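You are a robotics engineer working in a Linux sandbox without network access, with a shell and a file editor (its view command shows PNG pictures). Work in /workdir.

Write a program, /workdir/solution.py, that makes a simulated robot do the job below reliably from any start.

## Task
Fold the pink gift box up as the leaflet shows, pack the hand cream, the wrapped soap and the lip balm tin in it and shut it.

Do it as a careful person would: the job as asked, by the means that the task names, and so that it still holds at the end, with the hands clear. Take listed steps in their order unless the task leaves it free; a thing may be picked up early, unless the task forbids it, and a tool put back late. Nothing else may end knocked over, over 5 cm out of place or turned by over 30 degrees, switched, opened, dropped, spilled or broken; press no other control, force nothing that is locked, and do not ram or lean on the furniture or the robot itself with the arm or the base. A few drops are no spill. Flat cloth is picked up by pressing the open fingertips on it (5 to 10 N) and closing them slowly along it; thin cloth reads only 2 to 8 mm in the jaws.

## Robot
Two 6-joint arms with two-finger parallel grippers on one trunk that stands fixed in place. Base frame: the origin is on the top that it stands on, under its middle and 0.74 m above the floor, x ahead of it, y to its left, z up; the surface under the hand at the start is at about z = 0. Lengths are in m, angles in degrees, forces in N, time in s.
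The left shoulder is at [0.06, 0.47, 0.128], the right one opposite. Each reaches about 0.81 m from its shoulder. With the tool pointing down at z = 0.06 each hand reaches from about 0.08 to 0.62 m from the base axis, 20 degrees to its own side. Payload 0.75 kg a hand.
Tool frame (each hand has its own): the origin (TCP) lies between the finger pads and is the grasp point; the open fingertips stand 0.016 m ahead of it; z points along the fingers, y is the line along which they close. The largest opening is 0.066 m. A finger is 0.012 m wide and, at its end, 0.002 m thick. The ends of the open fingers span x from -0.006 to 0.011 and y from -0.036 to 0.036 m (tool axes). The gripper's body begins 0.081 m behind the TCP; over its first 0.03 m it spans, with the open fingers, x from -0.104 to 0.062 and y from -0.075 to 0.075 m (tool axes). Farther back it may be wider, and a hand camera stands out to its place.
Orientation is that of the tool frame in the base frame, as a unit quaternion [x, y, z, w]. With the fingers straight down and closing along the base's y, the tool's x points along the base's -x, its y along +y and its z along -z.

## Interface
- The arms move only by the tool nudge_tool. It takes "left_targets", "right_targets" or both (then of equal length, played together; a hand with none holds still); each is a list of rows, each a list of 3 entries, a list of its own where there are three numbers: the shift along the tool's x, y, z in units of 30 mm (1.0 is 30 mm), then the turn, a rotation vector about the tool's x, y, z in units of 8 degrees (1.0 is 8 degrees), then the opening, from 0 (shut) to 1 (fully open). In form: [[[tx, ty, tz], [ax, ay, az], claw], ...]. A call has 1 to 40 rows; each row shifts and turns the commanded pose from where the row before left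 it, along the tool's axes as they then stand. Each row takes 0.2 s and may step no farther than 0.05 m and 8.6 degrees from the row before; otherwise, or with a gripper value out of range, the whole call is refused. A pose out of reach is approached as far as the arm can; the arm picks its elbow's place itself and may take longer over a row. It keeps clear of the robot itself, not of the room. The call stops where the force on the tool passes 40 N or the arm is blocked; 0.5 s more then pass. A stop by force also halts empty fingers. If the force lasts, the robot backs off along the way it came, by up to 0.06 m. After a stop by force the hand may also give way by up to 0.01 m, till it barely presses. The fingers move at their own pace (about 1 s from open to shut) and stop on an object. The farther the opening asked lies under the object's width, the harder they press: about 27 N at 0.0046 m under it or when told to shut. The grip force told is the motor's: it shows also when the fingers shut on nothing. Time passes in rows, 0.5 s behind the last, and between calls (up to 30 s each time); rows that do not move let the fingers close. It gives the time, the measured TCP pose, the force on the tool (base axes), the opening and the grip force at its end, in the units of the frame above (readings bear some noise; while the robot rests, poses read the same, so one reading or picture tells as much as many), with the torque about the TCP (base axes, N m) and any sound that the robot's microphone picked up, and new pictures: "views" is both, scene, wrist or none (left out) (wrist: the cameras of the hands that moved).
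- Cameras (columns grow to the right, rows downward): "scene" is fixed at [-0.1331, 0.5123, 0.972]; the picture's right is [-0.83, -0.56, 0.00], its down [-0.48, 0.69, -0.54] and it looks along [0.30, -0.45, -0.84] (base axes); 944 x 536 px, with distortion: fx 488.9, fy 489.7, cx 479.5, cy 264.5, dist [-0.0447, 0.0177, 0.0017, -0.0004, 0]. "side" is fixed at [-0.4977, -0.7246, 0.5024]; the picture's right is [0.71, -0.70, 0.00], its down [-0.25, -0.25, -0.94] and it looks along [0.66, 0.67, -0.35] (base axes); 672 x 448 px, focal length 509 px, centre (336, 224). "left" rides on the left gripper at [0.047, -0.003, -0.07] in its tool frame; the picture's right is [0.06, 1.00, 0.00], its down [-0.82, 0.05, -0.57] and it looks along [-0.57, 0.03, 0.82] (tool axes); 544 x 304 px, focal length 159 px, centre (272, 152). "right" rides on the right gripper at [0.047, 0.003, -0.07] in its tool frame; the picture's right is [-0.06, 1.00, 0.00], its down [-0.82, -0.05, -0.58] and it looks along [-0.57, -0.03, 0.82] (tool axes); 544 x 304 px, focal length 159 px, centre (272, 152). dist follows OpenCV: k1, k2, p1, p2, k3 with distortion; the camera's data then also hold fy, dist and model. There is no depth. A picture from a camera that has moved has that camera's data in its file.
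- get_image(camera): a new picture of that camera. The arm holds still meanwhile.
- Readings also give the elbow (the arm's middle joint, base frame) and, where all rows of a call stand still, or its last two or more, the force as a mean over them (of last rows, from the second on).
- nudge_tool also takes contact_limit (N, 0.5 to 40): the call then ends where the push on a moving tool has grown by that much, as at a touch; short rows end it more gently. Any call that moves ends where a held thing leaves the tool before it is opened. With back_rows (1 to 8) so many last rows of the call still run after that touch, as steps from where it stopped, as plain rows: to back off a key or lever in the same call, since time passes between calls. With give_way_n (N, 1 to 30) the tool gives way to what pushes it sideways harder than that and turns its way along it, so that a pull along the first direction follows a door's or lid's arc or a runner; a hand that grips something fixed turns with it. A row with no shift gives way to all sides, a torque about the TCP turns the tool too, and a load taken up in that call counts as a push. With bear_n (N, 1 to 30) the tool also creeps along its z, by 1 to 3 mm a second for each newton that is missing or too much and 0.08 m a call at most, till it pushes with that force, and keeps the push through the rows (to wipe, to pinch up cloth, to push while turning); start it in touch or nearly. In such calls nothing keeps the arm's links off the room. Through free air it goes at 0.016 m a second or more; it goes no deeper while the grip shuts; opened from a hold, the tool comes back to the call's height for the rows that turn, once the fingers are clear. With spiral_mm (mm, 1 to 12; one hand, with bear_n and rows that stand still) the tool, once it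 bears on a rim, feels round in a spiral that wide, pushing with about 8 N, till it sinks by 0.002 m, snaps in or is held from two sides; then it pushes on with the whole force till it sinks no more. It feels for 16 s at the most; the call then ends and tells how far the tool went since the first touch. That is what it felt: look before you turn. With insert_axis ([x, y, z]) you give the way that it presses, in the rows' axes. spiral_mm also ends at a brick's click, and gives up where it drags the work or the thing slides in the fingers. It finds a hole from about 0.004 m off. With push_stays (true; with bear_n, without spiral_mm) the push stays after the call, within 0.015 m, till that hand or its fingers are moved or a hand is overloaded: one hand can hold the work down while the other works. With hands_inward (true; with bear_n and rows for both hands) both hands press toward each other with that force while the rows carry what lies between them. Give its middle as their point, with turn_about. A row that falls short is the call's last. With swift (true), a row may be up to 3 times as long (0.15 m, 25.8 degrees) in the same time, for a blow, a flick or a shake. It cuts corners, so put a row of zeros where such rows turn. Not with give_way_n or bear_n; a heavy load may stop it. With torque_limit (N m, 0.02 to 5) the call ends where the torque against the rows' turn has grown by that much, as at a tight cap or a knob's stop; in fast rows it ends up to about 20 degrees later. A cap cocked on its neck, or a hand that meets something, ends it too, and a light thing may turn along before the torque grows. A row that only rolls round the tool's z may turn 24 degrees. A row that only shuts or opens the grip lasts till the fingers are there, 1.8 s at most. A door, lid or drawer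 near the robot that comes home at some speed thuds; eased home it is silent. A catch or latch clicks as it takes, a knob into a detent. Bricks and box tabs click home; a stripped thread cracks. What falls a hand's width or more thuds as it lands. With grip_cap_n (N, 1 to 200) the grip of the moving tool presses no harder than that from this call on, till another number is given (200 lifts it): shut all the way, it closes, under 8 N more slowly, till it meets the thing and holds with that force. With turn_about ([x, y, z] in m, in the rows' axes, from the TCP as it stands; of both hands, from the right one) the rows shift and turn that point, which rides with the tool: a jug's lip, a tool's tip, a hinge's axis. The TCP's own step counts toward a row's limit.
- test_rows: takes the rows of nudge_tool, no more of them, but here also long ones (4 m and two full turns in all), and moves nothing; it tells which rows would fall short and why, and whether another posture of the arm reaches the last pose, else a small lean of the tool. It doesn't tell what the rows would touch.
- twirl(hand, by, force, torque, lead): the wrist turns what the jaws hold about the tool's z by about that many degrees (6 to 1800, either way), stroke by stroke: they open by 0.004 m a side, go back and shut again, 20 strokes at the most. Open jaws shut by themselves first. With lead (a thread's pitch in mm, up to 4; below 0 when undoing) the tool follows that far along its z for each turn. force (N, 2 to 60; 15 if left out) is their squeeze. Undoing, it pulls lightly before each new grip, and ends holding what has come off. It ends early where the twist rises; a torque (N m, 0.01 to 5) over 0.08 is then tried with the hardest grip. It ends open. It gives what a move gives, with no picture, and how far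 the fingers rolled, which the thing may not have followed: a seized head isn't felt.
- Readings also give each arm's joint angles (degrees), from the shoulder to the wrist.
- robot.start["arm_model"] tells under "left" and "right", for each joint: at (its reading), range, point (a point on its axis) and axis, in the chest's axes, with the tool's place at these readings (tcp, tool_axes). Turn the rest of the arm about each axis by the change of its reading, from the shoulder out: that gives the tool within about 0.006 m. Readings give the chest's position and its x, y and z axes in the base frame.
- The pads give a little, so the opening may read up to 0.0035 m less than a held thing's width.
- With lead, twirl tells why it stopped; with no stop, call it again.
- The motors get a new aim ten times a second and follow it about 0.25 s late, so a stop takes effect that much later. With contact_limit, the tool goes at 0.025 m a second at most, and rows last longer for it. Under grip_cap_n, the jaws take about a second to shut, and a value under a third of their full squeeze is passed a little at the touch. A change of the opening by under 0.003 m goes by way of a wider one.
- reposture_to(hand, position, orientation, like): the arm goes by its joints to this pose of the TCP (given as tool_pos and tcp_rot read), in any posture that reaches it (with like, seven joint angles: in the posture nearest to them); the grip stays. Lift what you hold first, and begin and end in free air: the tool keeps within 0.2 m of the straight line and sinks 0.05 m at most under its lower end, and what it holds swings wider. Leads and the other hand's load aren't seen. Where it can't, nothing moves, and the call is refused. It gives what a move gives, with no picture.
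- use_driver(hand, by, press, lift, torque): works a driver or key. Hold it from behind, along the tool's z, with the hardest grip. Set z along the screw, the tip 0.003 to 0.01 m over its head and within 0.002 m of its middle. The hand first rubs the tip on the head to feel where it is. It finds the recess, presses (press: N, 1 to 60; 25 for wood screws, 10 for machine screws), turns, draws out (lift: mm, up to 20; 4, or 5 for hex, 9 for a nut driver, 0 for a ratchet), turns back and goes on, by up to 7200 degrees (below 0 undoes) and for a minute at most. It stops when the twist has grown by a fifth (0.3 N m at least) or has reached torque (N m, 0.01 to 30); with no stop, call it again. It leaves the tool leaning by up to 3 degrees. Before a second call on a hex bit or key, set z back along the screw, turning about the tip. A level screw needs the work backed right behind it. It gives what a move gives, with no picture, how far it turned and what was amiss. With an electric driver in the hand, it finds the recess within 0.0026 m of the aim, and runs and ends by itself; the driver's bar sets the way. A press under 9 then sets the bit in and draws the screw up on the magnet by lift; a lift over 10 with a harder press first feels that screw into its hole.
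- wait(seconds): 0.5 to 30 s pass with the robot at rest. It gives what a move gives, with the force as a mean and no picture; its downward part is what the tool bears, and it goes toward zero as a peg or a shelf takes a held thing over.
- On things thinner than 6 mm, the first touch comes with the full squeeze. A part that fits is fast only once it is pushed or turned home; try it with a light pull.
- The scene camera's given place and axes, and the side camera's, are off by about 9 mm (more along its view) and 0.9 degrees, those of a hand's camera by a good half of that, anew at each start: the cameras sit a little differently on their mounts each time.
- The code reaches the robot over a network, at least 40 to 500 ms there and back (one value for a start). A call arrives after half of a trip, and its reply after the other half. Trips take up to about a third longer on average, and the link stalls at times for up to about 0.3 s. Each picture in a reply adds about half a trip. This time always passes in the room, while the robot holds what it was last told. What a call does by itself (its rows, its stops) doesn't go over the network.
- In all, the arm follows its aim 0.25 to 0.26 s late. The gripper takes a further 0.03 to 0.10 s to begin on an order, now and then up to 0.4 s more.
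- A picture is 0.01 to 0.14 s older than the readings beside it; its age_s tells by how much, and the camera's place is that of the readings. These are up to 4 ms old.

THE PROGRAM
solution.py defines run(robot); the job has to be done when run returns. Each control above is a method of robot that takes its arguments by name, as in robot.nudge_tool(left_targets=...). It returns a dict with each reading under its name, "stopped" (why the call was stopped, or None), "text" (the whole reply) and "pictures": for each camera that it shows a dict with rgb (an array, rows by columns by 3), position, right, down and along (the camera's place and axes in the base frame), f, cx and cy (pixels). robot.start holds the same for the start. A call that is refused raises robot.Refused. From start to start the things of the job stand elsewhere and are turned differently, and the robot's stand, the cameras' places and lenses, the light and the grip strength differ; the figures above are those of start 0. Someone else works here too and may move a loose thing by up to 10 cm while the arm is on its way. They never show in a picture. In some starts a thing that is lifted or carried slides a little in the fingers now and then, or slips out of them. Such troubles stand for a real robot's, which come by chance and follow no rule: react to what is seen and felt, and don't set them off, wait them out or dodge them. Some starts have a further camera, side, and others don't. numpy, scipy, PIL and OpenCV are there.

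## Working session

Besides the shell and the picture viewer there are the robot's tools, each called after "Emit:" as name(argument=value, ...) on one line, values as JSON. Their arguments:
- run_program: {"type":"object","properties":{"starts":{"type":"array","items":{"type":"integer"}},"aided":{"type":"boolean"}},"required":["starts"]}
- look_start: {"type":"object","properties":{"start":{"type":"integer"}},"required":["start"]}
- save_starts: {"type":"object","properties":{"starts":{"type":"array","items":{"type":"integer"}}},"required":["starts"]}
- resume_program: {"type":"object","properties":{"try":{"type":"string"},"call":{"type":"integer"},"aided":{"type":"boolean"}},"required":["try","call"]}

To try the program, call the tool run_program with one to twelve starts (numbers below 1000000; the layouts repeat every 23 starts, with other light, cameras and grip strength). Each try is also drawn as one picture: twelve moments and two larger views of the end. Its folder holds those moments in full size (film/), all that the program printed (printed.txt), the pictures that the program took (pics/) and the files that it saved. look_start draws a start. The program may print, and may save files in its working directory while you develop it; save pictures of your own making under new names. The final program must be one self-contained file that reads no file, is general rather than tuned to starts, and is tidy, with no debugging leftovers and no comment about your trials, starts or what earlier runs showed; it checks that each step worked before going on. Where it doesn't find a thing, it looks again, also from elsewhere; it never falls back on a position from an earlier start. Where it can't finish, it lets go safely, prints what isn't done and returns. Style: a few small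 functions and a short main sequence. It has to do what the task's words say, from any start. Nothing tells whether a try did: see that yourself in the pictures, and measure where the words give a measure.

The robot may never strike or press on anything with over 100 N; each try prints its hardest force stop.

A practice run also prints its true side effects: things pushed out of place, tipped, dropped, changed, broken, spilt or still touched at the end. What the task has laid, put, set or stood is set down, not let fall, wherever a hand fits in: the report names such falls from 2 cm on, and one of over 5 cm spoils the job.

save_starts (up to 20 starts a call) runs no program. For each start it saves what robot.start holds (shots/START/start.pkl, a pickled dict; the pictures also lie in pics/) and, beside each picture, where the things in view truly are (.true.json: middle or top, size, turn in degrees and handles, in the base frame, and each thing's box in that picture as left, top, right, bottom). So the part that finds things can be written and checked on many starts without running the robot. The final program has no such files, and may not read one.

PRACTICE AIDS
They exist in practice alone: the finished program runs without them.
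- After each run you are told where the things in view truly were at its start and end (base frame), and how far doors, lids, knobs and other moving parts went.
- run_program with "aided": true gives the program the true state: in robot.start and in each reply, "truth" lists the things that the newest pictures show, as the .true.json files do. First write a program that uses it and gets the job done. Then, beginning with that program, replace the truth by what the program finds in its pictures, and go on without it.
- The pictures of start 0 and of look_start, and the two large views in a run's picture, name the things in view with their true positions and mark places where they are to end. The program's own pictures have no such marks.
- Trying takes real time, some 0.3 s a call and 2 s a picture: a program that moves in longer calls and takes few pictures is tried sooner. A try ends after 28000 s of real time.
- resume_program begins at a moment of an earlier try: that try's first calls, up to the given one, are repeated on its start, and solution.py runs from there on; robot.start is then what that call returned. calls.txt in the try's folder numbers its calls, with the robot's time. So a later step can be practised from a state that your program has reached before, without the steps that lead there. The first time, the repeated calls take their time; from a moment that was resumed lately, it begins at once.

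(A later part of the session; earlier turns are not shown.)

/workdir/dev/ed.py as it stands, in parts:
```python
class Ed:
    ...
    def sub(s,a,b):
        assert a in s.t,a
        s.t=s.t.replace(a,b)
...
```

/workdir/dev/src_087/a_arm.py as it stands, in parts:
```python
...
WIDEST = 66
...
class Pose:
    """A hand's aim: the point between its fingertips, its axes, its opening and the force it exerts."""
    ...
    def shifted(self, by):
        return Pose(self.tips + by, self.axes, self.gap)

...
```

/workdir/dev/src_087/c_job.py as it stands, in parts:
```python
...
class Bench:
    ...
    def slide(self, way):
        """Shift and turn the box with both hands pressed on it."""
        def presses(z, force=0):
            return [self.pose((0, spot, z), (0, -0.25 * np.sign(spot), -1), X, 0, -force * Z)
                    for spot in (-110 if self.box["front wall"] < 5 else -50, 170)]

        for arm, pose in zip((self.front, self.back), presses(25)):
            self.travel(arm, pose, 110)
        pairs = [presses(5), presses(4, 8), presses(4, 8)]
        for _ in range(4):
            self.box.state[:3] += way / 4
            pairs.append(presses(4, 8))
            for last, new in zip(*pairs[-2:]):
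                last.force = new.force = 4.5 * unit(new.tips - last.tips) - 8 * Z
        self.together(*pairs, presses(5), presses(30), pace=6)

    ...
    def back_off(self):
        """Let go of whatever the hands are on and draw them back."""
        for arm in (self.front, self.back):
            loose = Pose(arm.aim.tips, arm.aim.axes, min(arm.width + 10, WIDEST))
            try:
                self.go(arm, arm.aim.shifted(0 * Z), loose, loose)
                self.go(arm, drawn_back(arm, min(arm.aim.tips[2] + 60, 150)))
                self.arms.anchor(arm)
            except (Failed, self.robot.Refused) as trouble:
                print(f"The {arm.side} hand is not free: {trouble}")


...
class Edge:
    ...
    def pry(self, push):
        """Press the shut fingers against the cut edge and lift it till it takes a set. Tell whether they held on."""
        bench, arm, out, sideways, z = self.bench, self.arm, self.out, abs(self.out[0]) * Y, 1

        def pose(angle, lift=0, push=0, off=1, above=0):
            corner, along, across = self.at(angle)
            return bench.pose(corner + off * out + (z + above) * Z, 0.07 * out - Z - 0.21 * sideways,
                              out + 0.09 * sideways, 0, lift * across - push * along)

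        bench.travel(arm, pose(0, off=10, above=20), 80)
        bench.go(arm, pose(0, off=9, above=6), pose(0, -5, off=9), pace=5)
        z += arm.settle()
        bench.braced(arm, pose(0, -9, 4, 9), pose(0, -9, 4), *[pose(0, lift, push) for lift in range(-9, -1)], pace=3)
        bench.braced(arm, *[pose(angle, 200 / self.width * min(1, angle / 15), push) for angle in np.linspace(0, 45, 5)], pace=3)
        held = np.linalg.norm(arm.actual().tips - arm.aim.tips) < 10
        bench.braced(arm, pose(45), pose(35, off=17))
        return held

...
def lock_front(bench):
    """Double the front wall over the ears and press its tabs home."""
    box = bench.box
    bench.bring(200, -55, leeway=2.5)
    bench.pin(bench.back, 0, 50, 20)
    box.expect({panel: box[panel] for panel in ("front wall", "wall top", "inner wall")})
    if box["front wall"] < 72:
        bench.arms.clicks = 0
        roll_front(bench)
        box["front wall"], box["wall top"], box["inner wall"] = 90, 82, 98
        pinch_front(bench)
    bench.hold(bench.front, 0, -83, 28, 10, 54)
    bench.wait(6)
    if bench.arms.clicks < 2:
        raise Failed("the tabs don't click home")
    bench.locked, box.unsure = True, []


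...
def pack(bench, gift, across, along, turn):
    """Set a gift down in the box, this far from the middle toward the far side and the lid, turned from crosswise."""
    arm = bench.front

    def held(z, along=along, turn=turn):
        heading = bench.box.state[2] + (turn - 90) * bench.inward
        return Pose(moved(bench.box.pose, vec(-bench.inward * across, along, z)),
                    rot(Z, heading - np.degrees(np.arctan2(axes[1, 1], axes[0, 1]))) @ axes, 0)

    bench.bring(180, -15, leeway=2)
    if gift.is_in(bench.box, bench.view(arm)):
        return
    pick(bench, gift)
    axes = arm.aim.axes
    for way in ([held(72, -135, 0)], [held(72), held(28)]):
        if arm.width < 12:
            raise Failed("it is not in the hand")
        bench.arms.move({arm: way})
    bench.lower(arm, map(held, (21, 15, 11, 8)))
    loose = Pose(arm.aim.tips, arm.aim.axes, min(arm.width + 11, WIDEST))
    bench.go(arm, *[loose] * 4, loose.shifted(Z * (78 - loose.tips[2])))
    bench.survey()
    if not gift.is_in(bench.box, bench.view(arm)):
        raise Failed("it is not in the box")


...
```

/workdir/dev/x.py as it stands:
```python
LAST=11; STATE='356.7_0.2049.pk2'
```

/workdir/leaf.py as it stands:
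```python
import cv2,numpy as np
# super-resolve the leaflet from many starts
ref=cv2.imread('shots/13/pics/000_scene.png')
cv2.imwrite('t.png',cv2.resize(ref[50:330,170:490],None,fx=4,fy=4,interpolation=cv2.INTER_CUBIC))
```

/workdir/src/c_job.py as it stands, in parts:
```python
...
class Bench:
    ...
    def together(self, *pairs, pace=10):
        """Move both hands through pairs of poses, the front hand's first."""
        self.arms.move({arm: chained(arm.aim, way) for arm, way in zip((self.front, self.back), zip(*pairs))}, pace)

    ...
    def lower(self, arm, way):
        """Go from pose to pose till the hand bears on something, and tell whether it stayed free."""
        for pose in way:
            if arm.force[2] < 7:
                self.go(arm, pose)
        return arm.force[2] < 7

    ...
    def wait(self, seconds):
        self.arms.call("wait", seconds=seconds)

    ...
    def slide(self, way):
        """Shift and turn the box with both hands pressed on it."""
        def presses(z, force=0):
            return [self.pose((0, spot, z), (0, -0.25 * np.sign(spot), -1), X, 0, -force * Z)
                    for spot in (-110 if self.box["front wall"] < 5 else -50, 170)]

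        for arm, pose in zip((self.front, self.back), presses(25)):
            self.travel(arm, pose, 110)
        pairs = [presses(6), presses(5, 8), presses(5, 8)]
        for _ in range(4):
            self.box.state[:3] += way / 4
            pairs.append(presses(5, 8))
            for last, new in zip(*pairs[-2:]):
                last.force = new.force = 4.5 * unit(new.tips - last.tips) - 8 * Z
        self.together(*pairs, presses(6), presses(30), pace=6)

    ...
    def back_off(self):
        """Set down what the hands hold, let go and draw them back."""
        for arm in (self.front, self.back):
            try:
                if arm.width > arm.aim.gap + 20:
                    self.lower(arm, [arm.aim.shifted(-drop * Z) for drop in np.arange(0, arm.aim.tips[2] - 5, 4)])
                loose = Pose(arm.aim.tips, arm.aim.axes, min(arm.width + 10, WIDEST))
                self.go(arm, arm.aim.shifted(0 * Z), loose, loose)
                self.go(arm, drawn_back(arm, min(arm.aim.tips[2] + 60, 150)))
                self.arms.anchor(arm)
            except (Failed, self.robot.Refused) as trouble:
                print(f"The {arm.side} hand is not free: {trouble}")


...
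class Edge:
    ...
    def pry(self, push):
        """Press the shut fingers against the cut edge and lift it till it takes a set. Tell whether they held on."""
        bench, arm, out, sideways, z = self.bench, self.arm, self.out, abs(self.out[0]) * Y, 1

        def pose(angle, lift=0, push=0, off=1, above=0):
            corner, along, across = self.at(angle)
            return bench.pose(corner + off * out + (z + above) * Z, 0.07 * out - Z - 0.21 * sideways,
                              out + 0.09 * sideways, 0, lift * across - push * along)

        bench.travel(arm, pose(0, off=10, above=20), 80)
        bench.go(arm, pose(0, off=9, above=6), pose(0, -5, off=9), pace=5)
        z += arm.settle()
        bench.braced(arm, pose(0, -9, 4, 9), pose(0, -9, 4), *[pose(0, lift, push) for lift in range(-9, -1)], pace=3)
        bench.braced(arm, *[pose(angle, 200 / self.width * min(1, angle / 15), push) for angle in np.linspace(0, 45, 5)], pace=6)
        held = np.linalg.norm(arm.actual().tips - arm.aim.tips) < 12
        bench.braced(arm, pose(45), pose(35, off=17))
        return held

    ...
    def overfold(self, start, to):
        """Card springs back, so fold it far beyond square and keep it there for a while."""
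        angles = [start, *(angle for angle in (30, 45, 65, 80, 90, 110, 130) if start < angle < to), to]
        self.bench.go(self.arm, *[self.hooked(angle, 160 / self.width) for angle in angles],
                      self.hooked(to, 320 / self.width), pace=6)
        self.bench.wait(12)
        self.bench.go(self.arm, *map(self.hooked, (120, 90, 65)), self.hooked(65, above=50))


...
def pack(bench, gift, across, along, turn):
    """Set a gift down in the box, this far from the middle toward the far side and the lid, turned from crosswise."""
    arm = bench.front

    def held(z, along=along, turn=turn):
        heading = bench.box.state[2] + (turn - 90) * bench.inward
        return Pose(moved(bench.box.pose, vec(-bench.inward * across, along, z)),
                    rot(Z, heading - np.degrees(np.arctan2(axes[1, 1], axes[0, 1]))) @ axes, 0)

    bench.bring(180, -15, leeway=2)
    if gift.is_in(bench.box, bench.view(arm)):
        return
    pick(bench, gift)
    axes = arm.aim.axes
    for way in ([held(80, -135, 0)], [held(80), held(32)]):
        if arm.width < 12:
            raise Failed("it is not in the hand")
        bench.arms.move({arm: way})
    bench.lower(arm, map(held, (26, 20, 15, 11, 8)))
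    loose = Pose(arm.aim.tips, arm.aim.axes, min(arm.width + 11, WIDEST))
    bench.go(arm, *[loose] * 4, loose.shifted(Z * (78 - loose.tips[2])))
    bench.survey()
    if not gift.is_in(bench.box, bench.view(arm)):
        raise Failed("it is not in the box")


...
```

View /workdir/t.png

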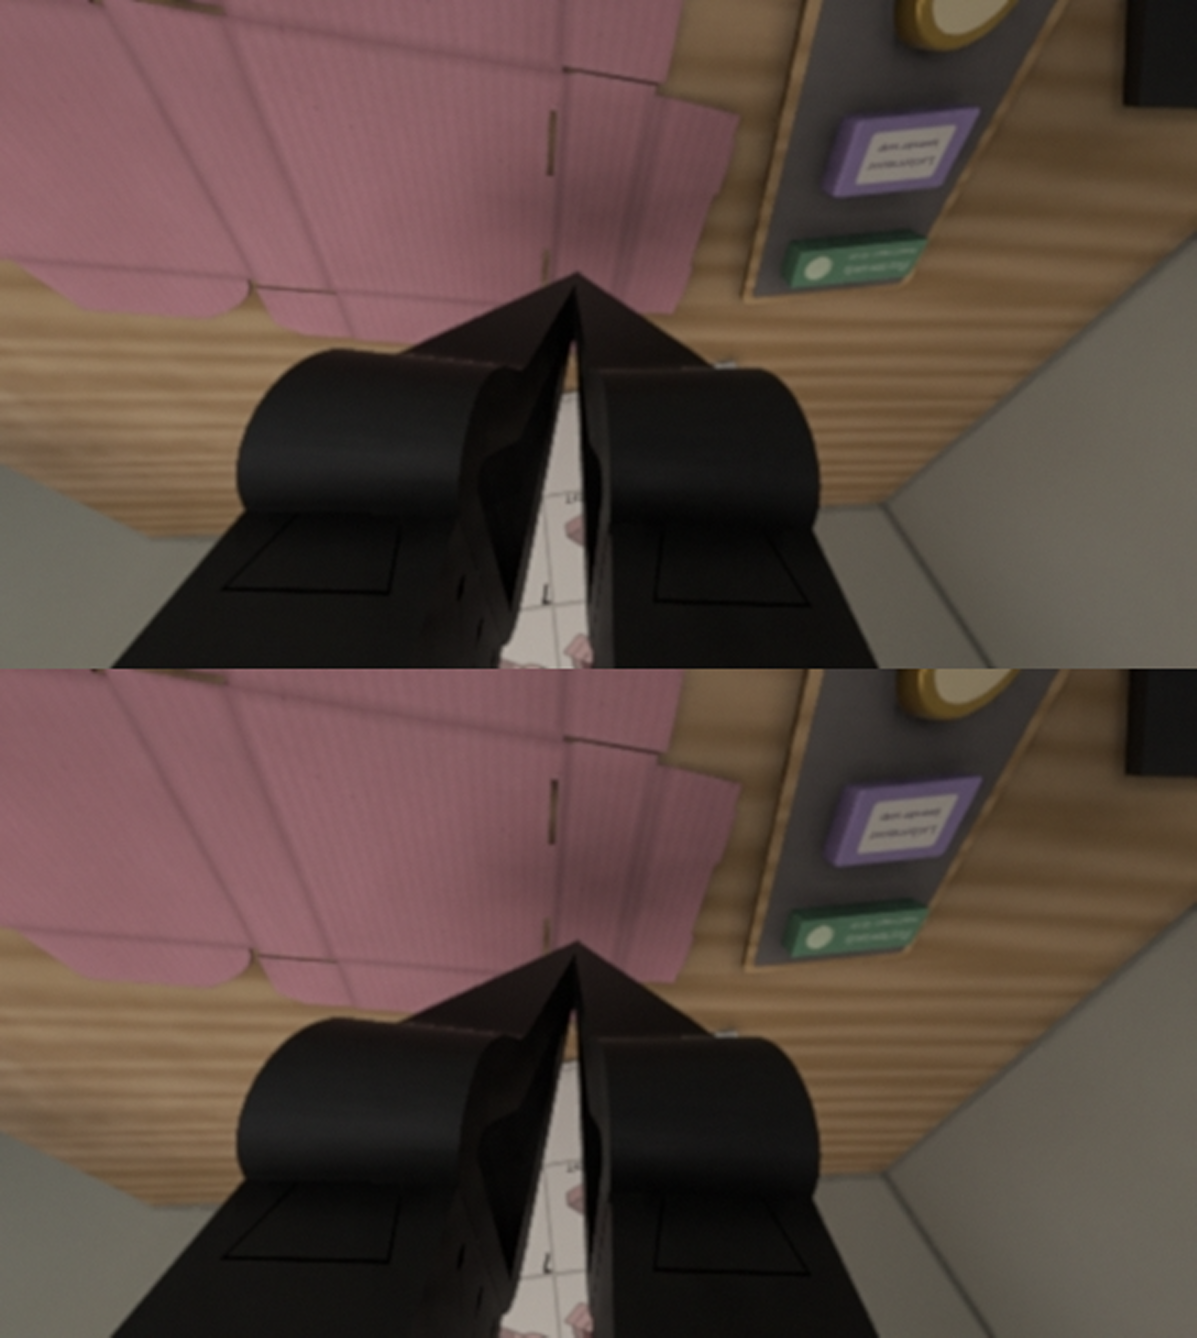

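```bash
cd /workdir && cp -r src dev/src_088 && mkdir -p dev/src_safe && cp dev/src_087/* dev/src_safe/ && cat dev/ed.py && PYTHONPATH=. python - <<'E'
from dev.ed import Ed
with Ed('dev/src_safe/c_job.py') as e:
    e.sub("pairs = [presses(5), presses(4, 8), presses(4, 8)]","pairs = [presses(6), presses(5, 8), presses(5, 8)]")
    e.sub("pairs.append(presses(4, 8))","pairs.append(presses(5, 8))")
    e.sub("self.together(*pairs, presses(5), presses(30), pace=6)","self.together(*pairs, presses(6), presses(30), pace=6)")
    e.sub('''        """Let go of whatever the hands are on and draw them back."""
        for arm in (self.front, self.back):
            loose = Pose(arm.aim.tips, arm.aim.axes, min(arm.width + 10, WIDEST))
            try:
''','''        """Set down what the hands hold, let go and draw them back."""
        for arm in (self.front, self.back):
            try:
                if arm.width > arm.aim.gap + 20:
                    self.lower(arm, [arm.aim.shifted(-drop * Z) for drop in np.arange(0, arm.aim.tips[2] - 5, 4)])
                loose = Pose(arm.aim.tips, arm.aim.axes, min(arm.width + 10, WIDEST))
''')
    e.sub("np.linspace(0, 45, 5)], pace=3)","np.linspace(0, 45, 5)], pace=6)")
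    e.sub("arm.aim.tips) < 10","arm.aim.tips) < 12")
    e.sub("""    bench.wait(6)
    if bench.arms.clicks""","""    bench.wait(12)
    if bench.arms.clicks""")
    e.sub("for way in ([held(72, -135, 0)], [held(72), held(28)]):","for way in ([held(80, -135, 0)], [held(80), held(32)]):")
    e.sub("(21, 15, 11, 8)","(26, 20, 15, 11, 8)")
E
diff dev/src_087/c_job.py dev/src_safe/c_job.py | grep -c '^>' ; cat dev/src_safe/a_arm.py dev/src_safe/b_see.py dev/src_safe/c_job.py > solution.py; python -m py_compile solution.py; cp solution.py dev/solution_safe.py; : > dev/x.py
```

```text
class Ed:
    def __init__(s,f): s.f=f; s.t=open(f).read()
    def __enter__(s): return s
    def __exit__(s,*a):
        if not a[0]: open(s.f,'w').write(s.t)
    def sub(s,a,b):
        assert a in s.t,a
        s.t=s.t.replace(a,b)
    def span(s,a,b,new):
        i=s.t.index(a); j=s.t.index(b,i+1) if b else len(s.t); s.t=s.t[:i]+new+s.t[j:]
12
```

Emit:
run_program(starts=[112,113,114,115,116,117])

```text
start 112: the program ran to its end; ended at 908 s after 399 calls; force stops 0; side effects: none; picture: runs/089_start112/film.png
truly, at the start (base frame, m): pink gift box middle [0.209, -0.103, 0.002], turned -170.0 degrees; hand cream middle [0.26, 0.316, 0.019], turned -70.0 degrees; pink gift box inside top [0.209, -0.105, 0.003], turned -170.0 degrees; wrapped soap middle [0.191, 0.292, 0.019], turned -70.0 degrees; lip balm tin middle [0.12, 0.266, 0.019], turned -70.0 degrees; pink gift box lid flap middle [0.264, -0.42, 0.002], turned to 0.0 degrees (shut 90.0, open 0.0); pink gift box left lid wing middle [0.343, -0.306, 0.002], turned to 0.0 degrees (shut 90.0, open 0.0); pink gift box lid middle [0.247, -0.319, 0.002], turned to 0.0 degrees (shut 90.0,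 open 0.0); pink gift box right lid wing middle [0.152, -0.339, 0.002], turned to 0.0 degrees (shut 90.0, open 0.0); pink gift box left back ear middle [0.334, -0.195, 0.002], turned to 0.0 degrees (shut 90.0, open 0.0); gift goods board middle [0.19, 0.291, 0.005], turned -70.0 degrees; pink gift box back wall middle [0.228, -0.214, 0.002], turned to -0.0 degrees (shut 90.0, open 0.0); pink gift box right back ear middle [0.123, -0.232, 0.002], turned to 0.0 degrees (shut 90.0, open 0.0); gift box leaflet middle [0.441, -0.058, 0.133], turned -85.0 degrees; pink gift box left side middle [0.314, -0.085, 0.002], turned to -0.0 degrees (shut 90.0, open 0.0)
truly, at the end (base frame, m): pink gift box middle [0.186, -0.007, 0.002], turned -180.0 degrees; hand cream middle [0.182, -0.046, 0.013], turned 3.0 degrees; pink gift box inside top [0.186, -0.009, 0.003], turned -180.0 degrees; wrapped soap middle [0.207, 0.016, 0.013], turned 90.0 degrees; lip balm tin middle [0.154, 0.013, 0.013], turned 46.0 degrees; gift goods board middle [0.189, 0.291, 0.005], turned -70.0 degrees; pink gift box left back ear middle [0.239, -0.09, 0.027], turned to 89.8 degrees (shut 90.0, open 0.0); gift box leaflet middle [0.441, -0.058, 0.133], turned -85.0 degrees; pink gift box left front ear middle [0.238, 0.077, 0.027], turned to 89.6 degrees (shut 90.0, open 0.0); pink gift box wall top middle [0.185, 0.077, 0.053], turned to 85.4 degrees (shut 90.0, open 0.0); pink gift box back wall middle [0.186, -0.095, 0.027], turned to 87.6 degrees (shut 90.0, open 0.0); pink gift box front wall middle [0.185, 0.08, 0.027], turned to 89.5 degrees (shut 90.0, open 0.0); pink gift box inner wall middle [0.186, 0.073, 0.028], turned to 93.8 degrees (shut 90.0, open 0.0); pink gift box lid flap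 middle [0.186, 0.068, 0.029], turned to 86.5 degrees (shut 90.0, open 0.0); pink gift box right back ear middle [0.133, -0.091, 0.027], turned to 89.6 degrees (shut 90.0, open 0.0); pink gift box right front ear middle [0.133, 0.076, 0.027], turned to 89.6 degrees (shut 90.0, open 0.0)
truly, parts that move: pink gift box lid flap turns from 90 (shut) to 0 (open) degrees: 0 at the start, 0 to 133.4 on the way, 86.5 at the end; pink gift box left lid wing turns from 90 (shut) to 0 (open) degrees: 0 at the start, 0 to 158.9 on the way, 94.1 at the end; pink gift box lid turns from 90 (shut) to 0 (open) degrees: 0 at the start, -1.2 to 93.3 on the way, 93.3 at the end; pink gift box right lid wing turns from 90 (shut) to 0 (open) degrees: 0 at the start, 0 to 154.4 on the way, 91.8 at the end; pink gift box left back ear turns from 90 (shut) to 0 (open) degrees: 0 at the start, -33.5 to 153.1 on the way, 89.8 at the end; pink gift box back wall turns from 90 (shut) to 0 (open) degrees: -0 at the start, -0.9 to 90.5 on the way, 87.6 at the end; pink gift box right back ear turns from 90 (shut) to 0 (open) degrees: 0 at the start, -69.2 to 154.2 on the way, 89.6 at the end; pink gift box left side turns from 90 (shut) to 0 (open) degrees: -0 at the start, -0 to 148.1 on the way, 89.6 at the end
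Trying to pack the lip balm: it is not in the hand
The box is folded, packed and shut.

start 113: the program ran to its end; ended at 872 s after 363 calls; force stops 0; side effects: none; picture: runs/089_start113/film.png
truly, at the start (base frame, m): pink gift box middle [0.199, -0.099, 0.002], turned 173.0 degrees; hand cream middle [0.256, 0.282, 0.019], turned -96.0 degrees; pink gift box inside top [0.198, -0.101, 0.003], turned 173.0 degrees; wrapped soap middle [0.183, 0.289, 0.019], turned -96.0 degrees; lip balm tin middle [0.107, 0.297, 0.019], turned -96.0 degrees; pink gift box left front ear middle [0.319, -0.001, 0.002], turned to -0.0 degrees (shut 90.0, open 0.0); pink gift box front wall middle [0.213, 0.012, 0.002], turned to -0.0 degrees (shut 90.0, open 0.0); pink gift box wall top middle [0.217, 0.041, 0.002], turned to -0.0 degrees (shut 90.0, open 0.0); pink gift box inner wall middle [0.221, 0.069, 0.002], turned to -0.0 degrees (shut 90.0, open 0.0); pink gift box left side middle [0.305, -0.113, 0.002], turned to -0.0 degrees (shut 90.0, open 0.0); gift box leaflet middle [0.499, -0.055, 0.133], turned -82.0 degrees; pink gift box right front ear middle [0.107, 0.027, 0.002], turned to -0.0 degrees (shut 90.0, open 0.0); pink gift box right side middle [0.092, -0.085, 0.002], turned to -0.0 degrees (shut 90.0, open 0.0); pink gift box left back ear middle [0.29, -0.224, 0.002], turned to 0.0 degrees (shut 90.0, open 0.0); pink gift box back wall middle [0.184, -0.21, 0.002], turned to -0.0 degrees (shut 90.0, open 0.0); gift goods board middle [0.181, 0.29, 0.005], turned -96.0 degrees
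truly, at the end (base frame, m): pink gift box middle [0.173, -0.011, 0.002], turned -179.0 degrees; hand cream middle [0.171, -0.048, 0.013], turned 1.0 degrees; pink gift box inside top [0.173, -0.013, 0.003], turned -179.0 degrees; wrapped soap middle [0.194, 0.018, 0.013], turned 90.0 degrees; lip balm tin middle [0.141, 0.011, 0.013], turned -6.0 degrees; gift goods board middle [0.181, 0.29, 0.005], turned -96.0 degrees; pink gift box left back ear middle [0.227, -0.093, 0.027], turned to 90.5 degrees (shut 90.0, open 0.0); pink gift box left front ear middle [0.224, 0.073, 0.027], turned to 89.6 degrees (shut 90.0, open 0.0); pink gift box back wall middle [0.174, -0.099, 0.027], turned to 87.6 degrees (shut 90.0, open 0.0); pink gift box wall top middle [0.172, 0.072, 0.053], turned to 81.1 degrees (shut 90.0, open 0.0); pink gift box front wall middle [0.172, 0.076, 0.027], turned to 89.5 degrees (shut 90.0, open 0.0); pink gift box inner wall middle [0.172, 0.068, 0.028], turned to 98.0 degrees (shut 90.0, open 0.0); pink gift box lid flap middle [0.172, 0.064, 0.032], turned to 87.4 degrees (shut 90.0, open 0.0); gift box leaflet middle [0.499, -0.055, 0.133], turned -82.0 degrees; pink gift box right back ear middle [0.121, -0.095, 0.027], turned to 89.7 degrees (shut 90.0, open 0.0); pink gift box left lid wing middle [0.249, -0.014, 0.033], turned to 93.8 degrees (shut 90.0, open 0.0)
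truly, parts that move: pink gift box left front ear turns from 90 (shut) to 0 (open) degrees: -0 at the start, -33.7 to 153.1 on the way, 89.6 at the end; pink gift box front wall turns from 90 (shut) to 0 (open) degrees: -0 at the start, -0.1 to 90.5 on the way, 89.5 at the end; pink gift box wall top turns from 90 (shut) to 0 (open) degrees: -0 at the start, -0.5 to 96.6 on the way, 81.1 at the end; pink gift box inner wall turns from 90 (shut) to 0 (open) degrees: -0 at the start, -0.2 to 109.4 on the way, 98 at the end; pink gift box left side turns from 90 (shut) to 0 (open) degrees: -0 at the start, -0 to 148.1 on the way, 89.6 at the end; pink gift box right front ear turns from 90 (shut) to 0 (open) degrees: -0 at the start, -73.7 to 151.8 on the way, 89.6 at the end; pink gift box right side turns from 90 (shut) to 0 (open) degrees: -0 at the start, -0 to 159.4 on the way, 90 at the end; pink gift box left back ear turns from 90 (shut) to 0 (open) degrees: 0 at the start, -33.6 to 154.5 on the way, 90.5 at the end
The box is folded, packed and shut.

start 114: the program ran to its end; ended at 891 s after 378 calls; force stops 0; side effects: none; picture: runs/089_start114/film.png
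truly, at the start (base frame, m): pink gift box middle [0.209, -0.114, 0.002], turned 148.0 degrees; hand cream middle [0.238, 0.253, 0.019], turned -93.0 degrees; pink gift box inside top [0.208, -0.115, 0.003], turned 148.0 degrees; wrapped soap middle [0.165, 0.256, 0.019], turned -93.0 degrees; lip balm tin middle [0.089, 0.261, 0.019], turned -93.0 degrees; pink gift box wall top middle [0.283, 0.006, 0.002], turned to -0.0 degrees (shut 90.0, open 0.0); pink gift box inner wall middle [0.298, 0.03, 0.002], turned to -0.0 degrees (shut 90.0, open 0.0); pink gift box front wall middle [0.268, -0.018, 0.002], turned to -0.0 degrees (shut 90.0, open 0.0); pink gift box left front ear middle [0.359, -0.074, 0.002], turned to -0.0 degrees (shut 90.0, open 0.0); pink gift box right front ear middle [0.177, 0.038, 0.002], turned to -0.0 degrees (shut 90.0, open 0.0); gift box leaflet middle [0.514, 0.05, 0.133], turned -86.0 degrees; pink gift box left side middle [0.3, -0.17, 0.002], turned to -0.0 degrees (shut 90.0, open 0.0); pink gift box right side middle [0.118, -0.057, 0.002], turned to -0.0 degrees (shut 90.0, open 0.0); pink gift box back wall middle [0.15, -0.209, 0.002], turned to -0.0 degrees (shut 90.0, open 0.0); pink gift box left back ear middle [0.241, -0.265, 0.002], turned to 0.0 degrees (shut 90.0, open 0.0); gift goods board middle [0.163, 0.257, 0.005], turned -93.0 degrees
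truly, at the end (base frame, m): pink gift box middle [0.173, 0.004, 0.002], turned 180.0 degrees; hand cream middle [0.17, -0.035, 0.013], turned -1.0 degrees; pink gift box inside top [0.173, 0.002, 0.003], turned 180.0 degrees; wrapped soap middle [0.195, 0.031, 0.013], turned 90.0 degrees; lip balm tin middle [0.141, 0.025, 0.013], turned -2.0 degrees; gift goods board middle [0.163, 0.257, 0.005], turned -93.0 degrees; pink gift box left front ear middle [0.226, 0.087, 0.027], turned to 89.6 degrees (shut 90.0, open 0.0); pink gift box wall top middle [0.174, 0.087, 0.053], turned to 81.8 degrees (shut 90.0, open 0.0); pink gift box left back ear middle [0.226, -0.08, 0.027], turned to 90.5 degrees (shut 90.0, open 0.0); pink gift box front wall middle [0.174, 0.09, 0.027], turned to 89.5 degrees (shut 90.0, open 0.0); pink gift box back wall middle [0.172, -0.084, 0.027], turned to 87.6 degrees (shut 90.0, open 0.0); pink gift box inner wall middle [0.174, 0.083, 0.028], turned to 97.3 degrees (shut 90.0, open 0.0); pink gift box lid flap middle [0.174, 0.079, 0.03], turned to 87.0 degrees (shut 90.0, open 0.0); pink gift box right front ear middle [0.122, 0.087, 0.027], turned to 89.6 degrees (shut 90.0, open 0.0); gift box leaflet middle [0.514, 0.05, 0.133], turned -86.0 degrees; pink gift box right back ear middle [0.119, -0.079, 0.027], turned to 89.6 degrees (shut 90.0, open 0.0)
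truly, parts that move: pink gift box wall top turns from 90 (shut) to 0 (open) degrees: -0 at the start, -0.6 to 96.7 on the way, 81.8 at the end; pink gift box inner wall turns from 90 (shut) to 0 (open) degrees: -0 at the start, -0.3 to 109.6 on the way, 97.3 at the end; pink gift box front wall turns from 90 (shut) to 0 (open) degrees: -0 at the start, -0.1 to 90 on the way, 89.5 at the end; pink gift box left front ear turns from 90 (shut) to 0 (open) degrees: -0 at the start, -31 to 154.4 on the way, 89.6 at the end; pink gift box right front ear turns from 90 (shut) to 0 (open) degrees: -0 at the start, -74.7 to 152.6 on the way, 89.6 at the end; pink gift box left side turns from 90 (shut) to 0 (open) degrees: -0 at the start, -0 to 147.5 on the way, 89.6 at the end; pink gift box right side turns from 90 (shut) to 0 (open) degrees: -0 at the start, -0 to 159.7 on the way, 90 at the end; pink gift box back wall turns from 90 (shut) to 0 (open) degrees: -0 at the start, -0.7 to 90.5 on the way, 87.6 at the end
The box is folded, packed and shut.

start 115: the program ran to its end; ended at 911 s after 368 calls; force stops 0; side effects: none; picture: runs/089_start115/film.png
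truly, at the start (base frame, m): pink gift box middle [0.185, -0.021, 0.002], turned -166.0 degrees; hand cream middle [0.198, 0.279, 0.019], turned -104.0 degrees; pink gift box inside top [0.185, -0.023, 0.003], turned -166.0 degrees; wrapped soap middle [0.127, 0.296, 0.019], turned -104.0 degrees; lip balm tin middle [0.053, 0.314, 0.019], turned -104.0 degrees; pink gift box lid flap middle [0.26, -0.334, 0.002], turned to 0.0 degrees (shut 90.0, open 0.0); pink gift box left lid wing middle [0.331, -0.215, 0.002], turned to 0.0 degrees (shut 90.0, open 0.0); pink gift box lid middle [0.236, -0.234, 0.002], turned to 0.0 degrees (shut 90.0, open 0.0); gift goods board middle [0.125, 0.297, 0.005], turned -104.0 degrees; pink gift box right lid wing middle [0.143, -0.26, 0.002], turned to 0.0 degrees (shut 90.0, open 0.0); pink gift box inner wall middle [0.145, 0.144, 0.002], turned to -0.0 degrees (shut 90.0, open 0.0); pink gift box left front ear middle [0.263, 0.114, 0.002], turned to -0.0 degrees (shut 90.0, open 0.0); pink gift box left back ear middle [0.315, -0.105, 0.002], turned to 0.0 degrees (shut 90.0, open 0.0); pink gift box wall top middle [0.152, 0.116, 0.002], turned to -0.0 degrees (shut 90.0, open 0.0); pink gift box back wall middle [0.211, -0.13, 0.002], turned to -0.0 degrees (shut 90.0, open 0.0); pink gift box front wall middle [0.159, 0.088, 0.002], turned to -0.0 degrees (shut 90.0, open 0.0)
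truly, at the end (base frame, m): pink gift box middle [0.185, -0.008, 0.002], turned 180.0 degrees; hand cream middle [0.18, -0.047, 0.013], turned 1.0 degrees; pink gift box inside top [0.185, -0.01, 0.003], turned 180.0 degrees; wrapped soap middle [0.207, 0.016, 0.013], turned 90.0 degrees; lip balm tin middle [0.15, 0.014, 0.013], turned -13.0 degrees; gift goods board middle [0.125, 0.297, 0.005], turned -104.0 degrees; pink gift box left back ear middle [0.238, -0.092, 0.027], turned to 89.7 degrees (shut 90.0, open 0.0); pink gift box left front ear middle [0.238, 0.075, 0.027], turned to 89.6 degrees (shut 90.0, open 0.0); pink gift box back wall middle [0.184, -0.096, 0.027], turned to 87.6 degrees (shut 90.0, open 0.0); pink gift box wall top middle [0.186, 0.075, 0.053], turned to 81.7 degrees (shut 90.0, open 0.0); gift box leaflet middle [0.449, 0.044, 0.133], turned -92.0 degrees; pink gift box front wall middle [0.186, 0.079, 0.027], turned to 89.5 degrees (shut 90.0, open 0.0); pink gift box inner wall middle [0.186, 0.072, 0.028], turned to 97.4 degrees (shut 90.0, open 0.0); pink gift box lid flap middle [0.186, 0.067, 0.03], turned to 86.7 degrees (shut 90.0, open 0.0); pink gift box right back ear middle [0.131, -0.091, 0.027], turned to 89.6 degrees (shut 90.0, open 0.0); pink gift box right front ear middle [0.133, 0.076, 0.027], turned to 89.6 degrees (shut 90.0, open 0.0)
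truly, parts that move: pink gift box lid flap turns from 90 (shut) to 0 (open) degrees: 0 at the start, 0 to 129.4 on the way, 86.7 at the end; pink gift box left lid wing turns from 90 (shut) to 0 (open) degrees: 0 at the start, 0 to 160.1 on the way, 95 at the end; pink gift box lid turns from 90 (shut) to 0 (open) degrees: 0 at the start, -1.2 to 93.8 on the way, 93 at the end; pink gift box right lid wing turns from 90 (shut) to 0 (open) degrees: 0 at the start, 0 to 157.5 on the way, 93.7 at the end; pink gift box inner wall turns from 90 (shut) to 0 (open) degrees: -0 at the start, -0.9 to 109.3 on the way, 97.4 at the end; pink gift box left front ear turns from 90 (shut) to 0 (open) degrees: -0 at the start, -34 to 153.5 on the way, 89.6 at the end; pink gift box left back ear turns from 90 (shut) to 0 (open) degrees: 0 at the start, -33.9 to 153.9 on the way, 89.7 at the end; pink gift box wall top turns from 90 (shut) to 0 (open) degrees: -0 at the start, -1.3 to 96.4 on the way, 81.7 at the end
The box is folded, packed and shut.

start 116: the program ran to its end; ended at 915 s after 368 calls; force stops 0; side effects: none; picture: runs/089_start116/film.png
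truly, at the start (base frame, m): pink gift box middle [0.185, -0.102, 0.002], turned 170.0 degrees; hand cream middle [0.218, 0.259, 0.019], turned -99.0 degrees; pink gift box inside top [0.185, -0.104, 0.003], turned 170.0 degrees; wrapped soap middle [0.146, 0.27, 0.019], turned -99.0 degrees; lip balm tin middle [0.07, 0.282, 0.019], turned -99.0 degrees; pink gift box left front ear middle [0.31, -0.009, 0.002], turned to -0.0 degrees (shut 90.0, open 0.0); gift box leaflet middle [0.481, -0.028, 0.133], turned -98.0 degrees; pink gift box front wall middle [0.204, 0.008, 0.002], turned to -0.0 degrees (shut 90.0, open 0.0); pink gift box wall top middle [0.209, 0.037, 0.002], turned to -0.0 degrees (shut 90.0, open 0.0); pink gift box inner wall middle [0.214, 0.065, 0.002], turned to -0.0 degrees (shut 90.0, open 0.0); pink gift box left side middle [0.291, -0.12, 0.002], turned to -0.0 degrees (shut 90.0, open 0.0); pink gift box right front ear middle [0.099, 0.026, 0.002], turned to -0.0 degrees (shut 90.0, open 0.0); pink gift box right side middle [0.08, -0.084, 0.002], turned to -0.0 degrees (shut 90.0, open 0.0); pink gift box left back ear middle [0.272, -0.23, 0.002], turned to 0.0 degrees (shut 90.0, open 0.0); pink gift box back wall middle [0.167, -0.213, 0.002], turned to -0.0 degrees (shut 90.0, open 0.0); gift goods board middle [0.144, 0.27, 0.005], turned -99.0 degrees
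truly, at the end (base frame, m): pink gift box middle [0.186, -0.009, 0.002], turned 180.0 degrees; hand cream middle [0.182, -0.047, 0.013], turned 1.0 degrees; pink gift box inside top [0.186, -0.011, 0.003], turned 180.0 degrees; wrapped soap middle [0.21, 0.017, 0.013], turned 90.0 degrees; lip balm tin middle [0.153, 0.013, 0.013], turned -9.0 degrees; gift goods board middle [0.144, 0.27, 0.005], turned -99.0 degrees; pink gift box left back ear middle [0.239, -0.093, 0.027], turned to 89.4 degrees (shut 90.0, open 0.0); pink gift box left front ear middle [0.239, 0.074, 0.027], turned to 89.6 degrees (shut 90.0, open 0.0); pink gift box back wall middle [0.186, -0.097, 0.027], turned to 87.5 degrees (shut 90.0, open 0.0); pink gift box wall top middle [0.186, 0.074, 0.053], turned to 81.5 degrees (shut 90.0, open 0.0); pink gift box front wall middle [0.186, 0.078, 0.027], turned to 89.5 degrees (shut 90.0, open 0.0); pink gift box inner wall middle [0.186, 0.07, 0.028], turned to 97.6 degrees (shut 90.0, open 0.0); pink gift box lid flap middle [0.186, 0.066, 0.033], turned to 87.6 degrees (shut 90.0, open 0.0); pink gift box right back ear middle [0.133, -0.093, 0.027], turned to 89.7 degrees (shut 90.0, open 0.0); gift box leaflet middle [0.481, -0.028, 0.133], turned -98.0 degrees; pink gift box left lid wing middle [0.261, -0.013, 0.033], turned to 97.7 degrees (shut 90.0, open 0.0)
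truly, parts that move: pink gift box left front ear turns from 90 (shut) to 0 (open) degrees: -0 at the start, -46.7 to 151 on the way, 89.6 at the end; pink gift box front wall turns from 90 (shut) to 0 (open) degrees: -0 at the start, -0.1 to 90.5 on the way, 89.5 at the end; pink gift box wall top turns from 90 (shut) to 0 (open) degrees: -0 at the start, -0 to 96.8 on the way, 81.5 at the end; pink gift box inner wall turns from 90 (shut) to 0 (open) degrees: -0 at the start, -0.2 to 109.4 on the way, 97.6 at the end; pink gift box left side turns from 90 (shut) to 0 (open) degrees: -0 at the start, -0 to 151.4 on the way, 89.7 at the end; pink gift box right front ear turns from 90 (shut) to 0 (open) degrees: -0 at the start, -70.4 to 152.6 on the way, 89.6 at the end; pink gift box right side turns from 90 (shut) to 0 (open) degrees: -0 at the start, -0 to 158.4 on the way, 89.9 at the end; pink gift box left back ear turns from 90 (shut) to 0 (open) degrees: 0 at the start, -46.7 to 152.7 on the way, 89.4 at the end
The box is folded, packed and shut.

start 117: the program ran to its end; ended at 873 s after 373 calls; force stops 0; side effects: none; picture: runs/089_start117/film.png
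truly, at the start (base frame, m): pink gift box middle [0.166, -0.035, 0.002], turned -179.0 degrees; hand cream middle [0.228, 0.295, 0.019], turned -75.0 degrees; pink gift box inside top [0.166, -0.036, 0.003], turned -179.0 degrees; wrapped soap middle [0.158, 0.275, 0.019], turned -75.0 degrees; lip balm tin middle [0.085, 0.255, 0.019], turned -75.0 degrees; pink gift box lid flap middle [0.173, -0.356, 0.002], turned to 0.0 degrees (shut 90.0, open 0.0); pink gift box left lid wing middle [0.268, -0.255, 0.002], turned to 0.0 degrees (shut 90.0, open 0.0); gift goods board middle [0.156, 0.275, 0.005], turned -75.0 degrees; pink gift box lid middle [0.171, -0.254, 0.002], turned to 0.0 degrees (shut 90.0, open 0.0); pink gift box left back ear middle [0.275, -0.144, 0.002], turned to 0.0 degrees (shut 90.0, open 0.0); pink gift box inner wall middle [0.162, 0.135, 0.002], turned to -0.0 degrees (shut 90.0, open 0.0); pink gift box right lid wing middle [0.074, -0.259, 0.002], turned to 0.0 degrees (shut 90.0, open 0.0); pink gift box back wall middle [0.168, -0.147, 0.002], turned to -0.0 degrees (shut 90.0, open 0.0)
truly, at the end (base frame, m): pink gift box middle [0.181, -0.007, 0.002], turned 179.0 degrees; hand cream middle [0.178, -0.043, 0.013], turned 0.0 degrees; pink gift box inside top [0.181, -0.009, 0.003], turned 179.0 degrees; wrapped soap middle [0.204, 0.019, 0.013], turned 88.0 degrees; lip balm tin middle [0.149, 0.015, 0.013], turned 15.0 degrees; gift goods board middle [0.156, 0.275, 0.005], turned -75.0 degrees; pink gift box left back ear middle [0.233, -0.092, 0.027], turned to 89.4 degrees (shut 90.0, open 0.0); pink gift box left front ear middle [0.236, 0.075, 0.027], turned to 89.6 degrees (shut 90.0, open 0.0); pink gift box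 back wall middle [0.179, -0.095, 0.027], turned to 87.6 degrees (shut 90.0, open 0.0); pink gift box wall top middle [0.183, 0.077, 0.053], turned to 81.7 degrees (shut 90.0, open 0.0); pink gift box front wall middle [0.184, 0.08, 0.027], turned to 89.5 degrees (shut 90.0, open 0.0); pink gift box inner wall middle [0.183, 0.073, 0.028], turned to 97.4 degrees (shut 90.0, open 0.0); pink gift box lid flap middle [0.183, 0.068, 0.032], turned to 87.3 degrees (shut 90.0, open 0.0); pink gift box right back ear middle [0.126, -0.089, 0.027], turned to 89.8 degrees (shut 90.0, open 0.0); gift box leaflet middle [0.447, 0.015, 0.133], turned -96.0 degrees; pink gift box right front ear middle [0.131, 0.078, 0.027], turned to 89.6 degrees (shut 90.0, open 0.0)
truly, parts that move: pink gift box lid flap turns from 90 (shut) to 0 (open) degrees: 0 at the start, 0 to 134.7 on the way, 87.3 at the end; pink gift box left lid wing turns from 90 (shut) to 0 (open) degrees: 0 at the start, 0 to 162.4 on the way, 96.7 at the end; pink gift box lid turns from 90 (shut) to 0 (open) degrees: 0 at the start, -1.2 to 93 on the way, 92.4 at the end; pink gift box left back ear turns from 90 (shut) to 0 (open) degrees: 0 at the start, -37.7 to 151 on the way, 89.4 at the end; pink gift box inner wall turns from 90 (shut) to 0 (open) degrees: -0 at the start, -0.2 to 109.6 on the way, 97.4 at the end; pink gift box right lid wing turns from 90 (shut) to 0 (open) degrees: 0 at the start, 0 to 155.3 on the way, 92.5 at the end; pink gift box back wall turns from 90 (shut) to 0 (open) degrees: -0 at the start, -0.3 to 90.5 on the way, 87.6 at the end; pink gift box front wall turns from 90 (shut) to 0 (open) degrees: -0 at the start, -0.1 to 90 on the way, 89.5 at the end
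The box is folded, packed and shut.
```

```bash
cd /workdir; ls runs/089_start112/pics | grep png | tr '\n' ' '; python leaf.py
```

```text
000_left.png 000_right.png 000_scene.png 000_side.png 003_scene.png 005_right.png 006_left.png 009_right.png 010_left.png 012_right.png 013_left.png 016_right.png 017_left.png 019_right.png 020_left.png 023_right.png 024_left.png 025_scene.png 030_scene.png 031_left.png 032_right.png 041_scene.png 042_left.png 043_right.png 052_scene.png 053_left.png 054_right.png 058_scene.png 059_right.png 079_scene.png 080_left.png 081_right.png 090_scene.png 091_left.png 092_right.png 095_scene.png 096_right.png 113_scene.png 114_left.png 115_right.png 118_scene.png 119_right.png 135_scene.png 136_left.png 137_right.png 140_scene.png 141_left.png 156_scene.png 157_left.png 158_right.png 161_scene.png 162_left.png 185_scene.png 186_left.png 187_right.png 195_scene.png 196_left.png 197_right.png 200_scene.png 201_right.png 216_scene.png 217_left.png 218_right.png 221_scene.png 222_right.png 237_scene.png 238_left.png 239_right.png 245_scene.png 246_left.png 247_right.png 250_scene.png 251_right.png 259_scene.png 260_left.png 261_right.png 273_scene.png 274_left.png 275_right.png 278_scene.png 279_right.png 290_scene.png 291_left.png 292_right.png 300_scene.png 301_left.png 302_right.png 303_left.png 305_left.png 307_left.png 328_scene.png 329_left.png 330_right.png 331_left.png 332_left.png 334_left.png 336_left.png 357_scene.png 358_left.png 359_right.png 360_left.png 361_left.png 363_left.png 365_left.png 385_scene.png 386_left.png 387_right.png 388_left.png 390_left.png 392_left.png 412_scene.png 413_left.png 414_right.png 415_left.png 434_scene.png 435_left.png 436_right.png 
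```

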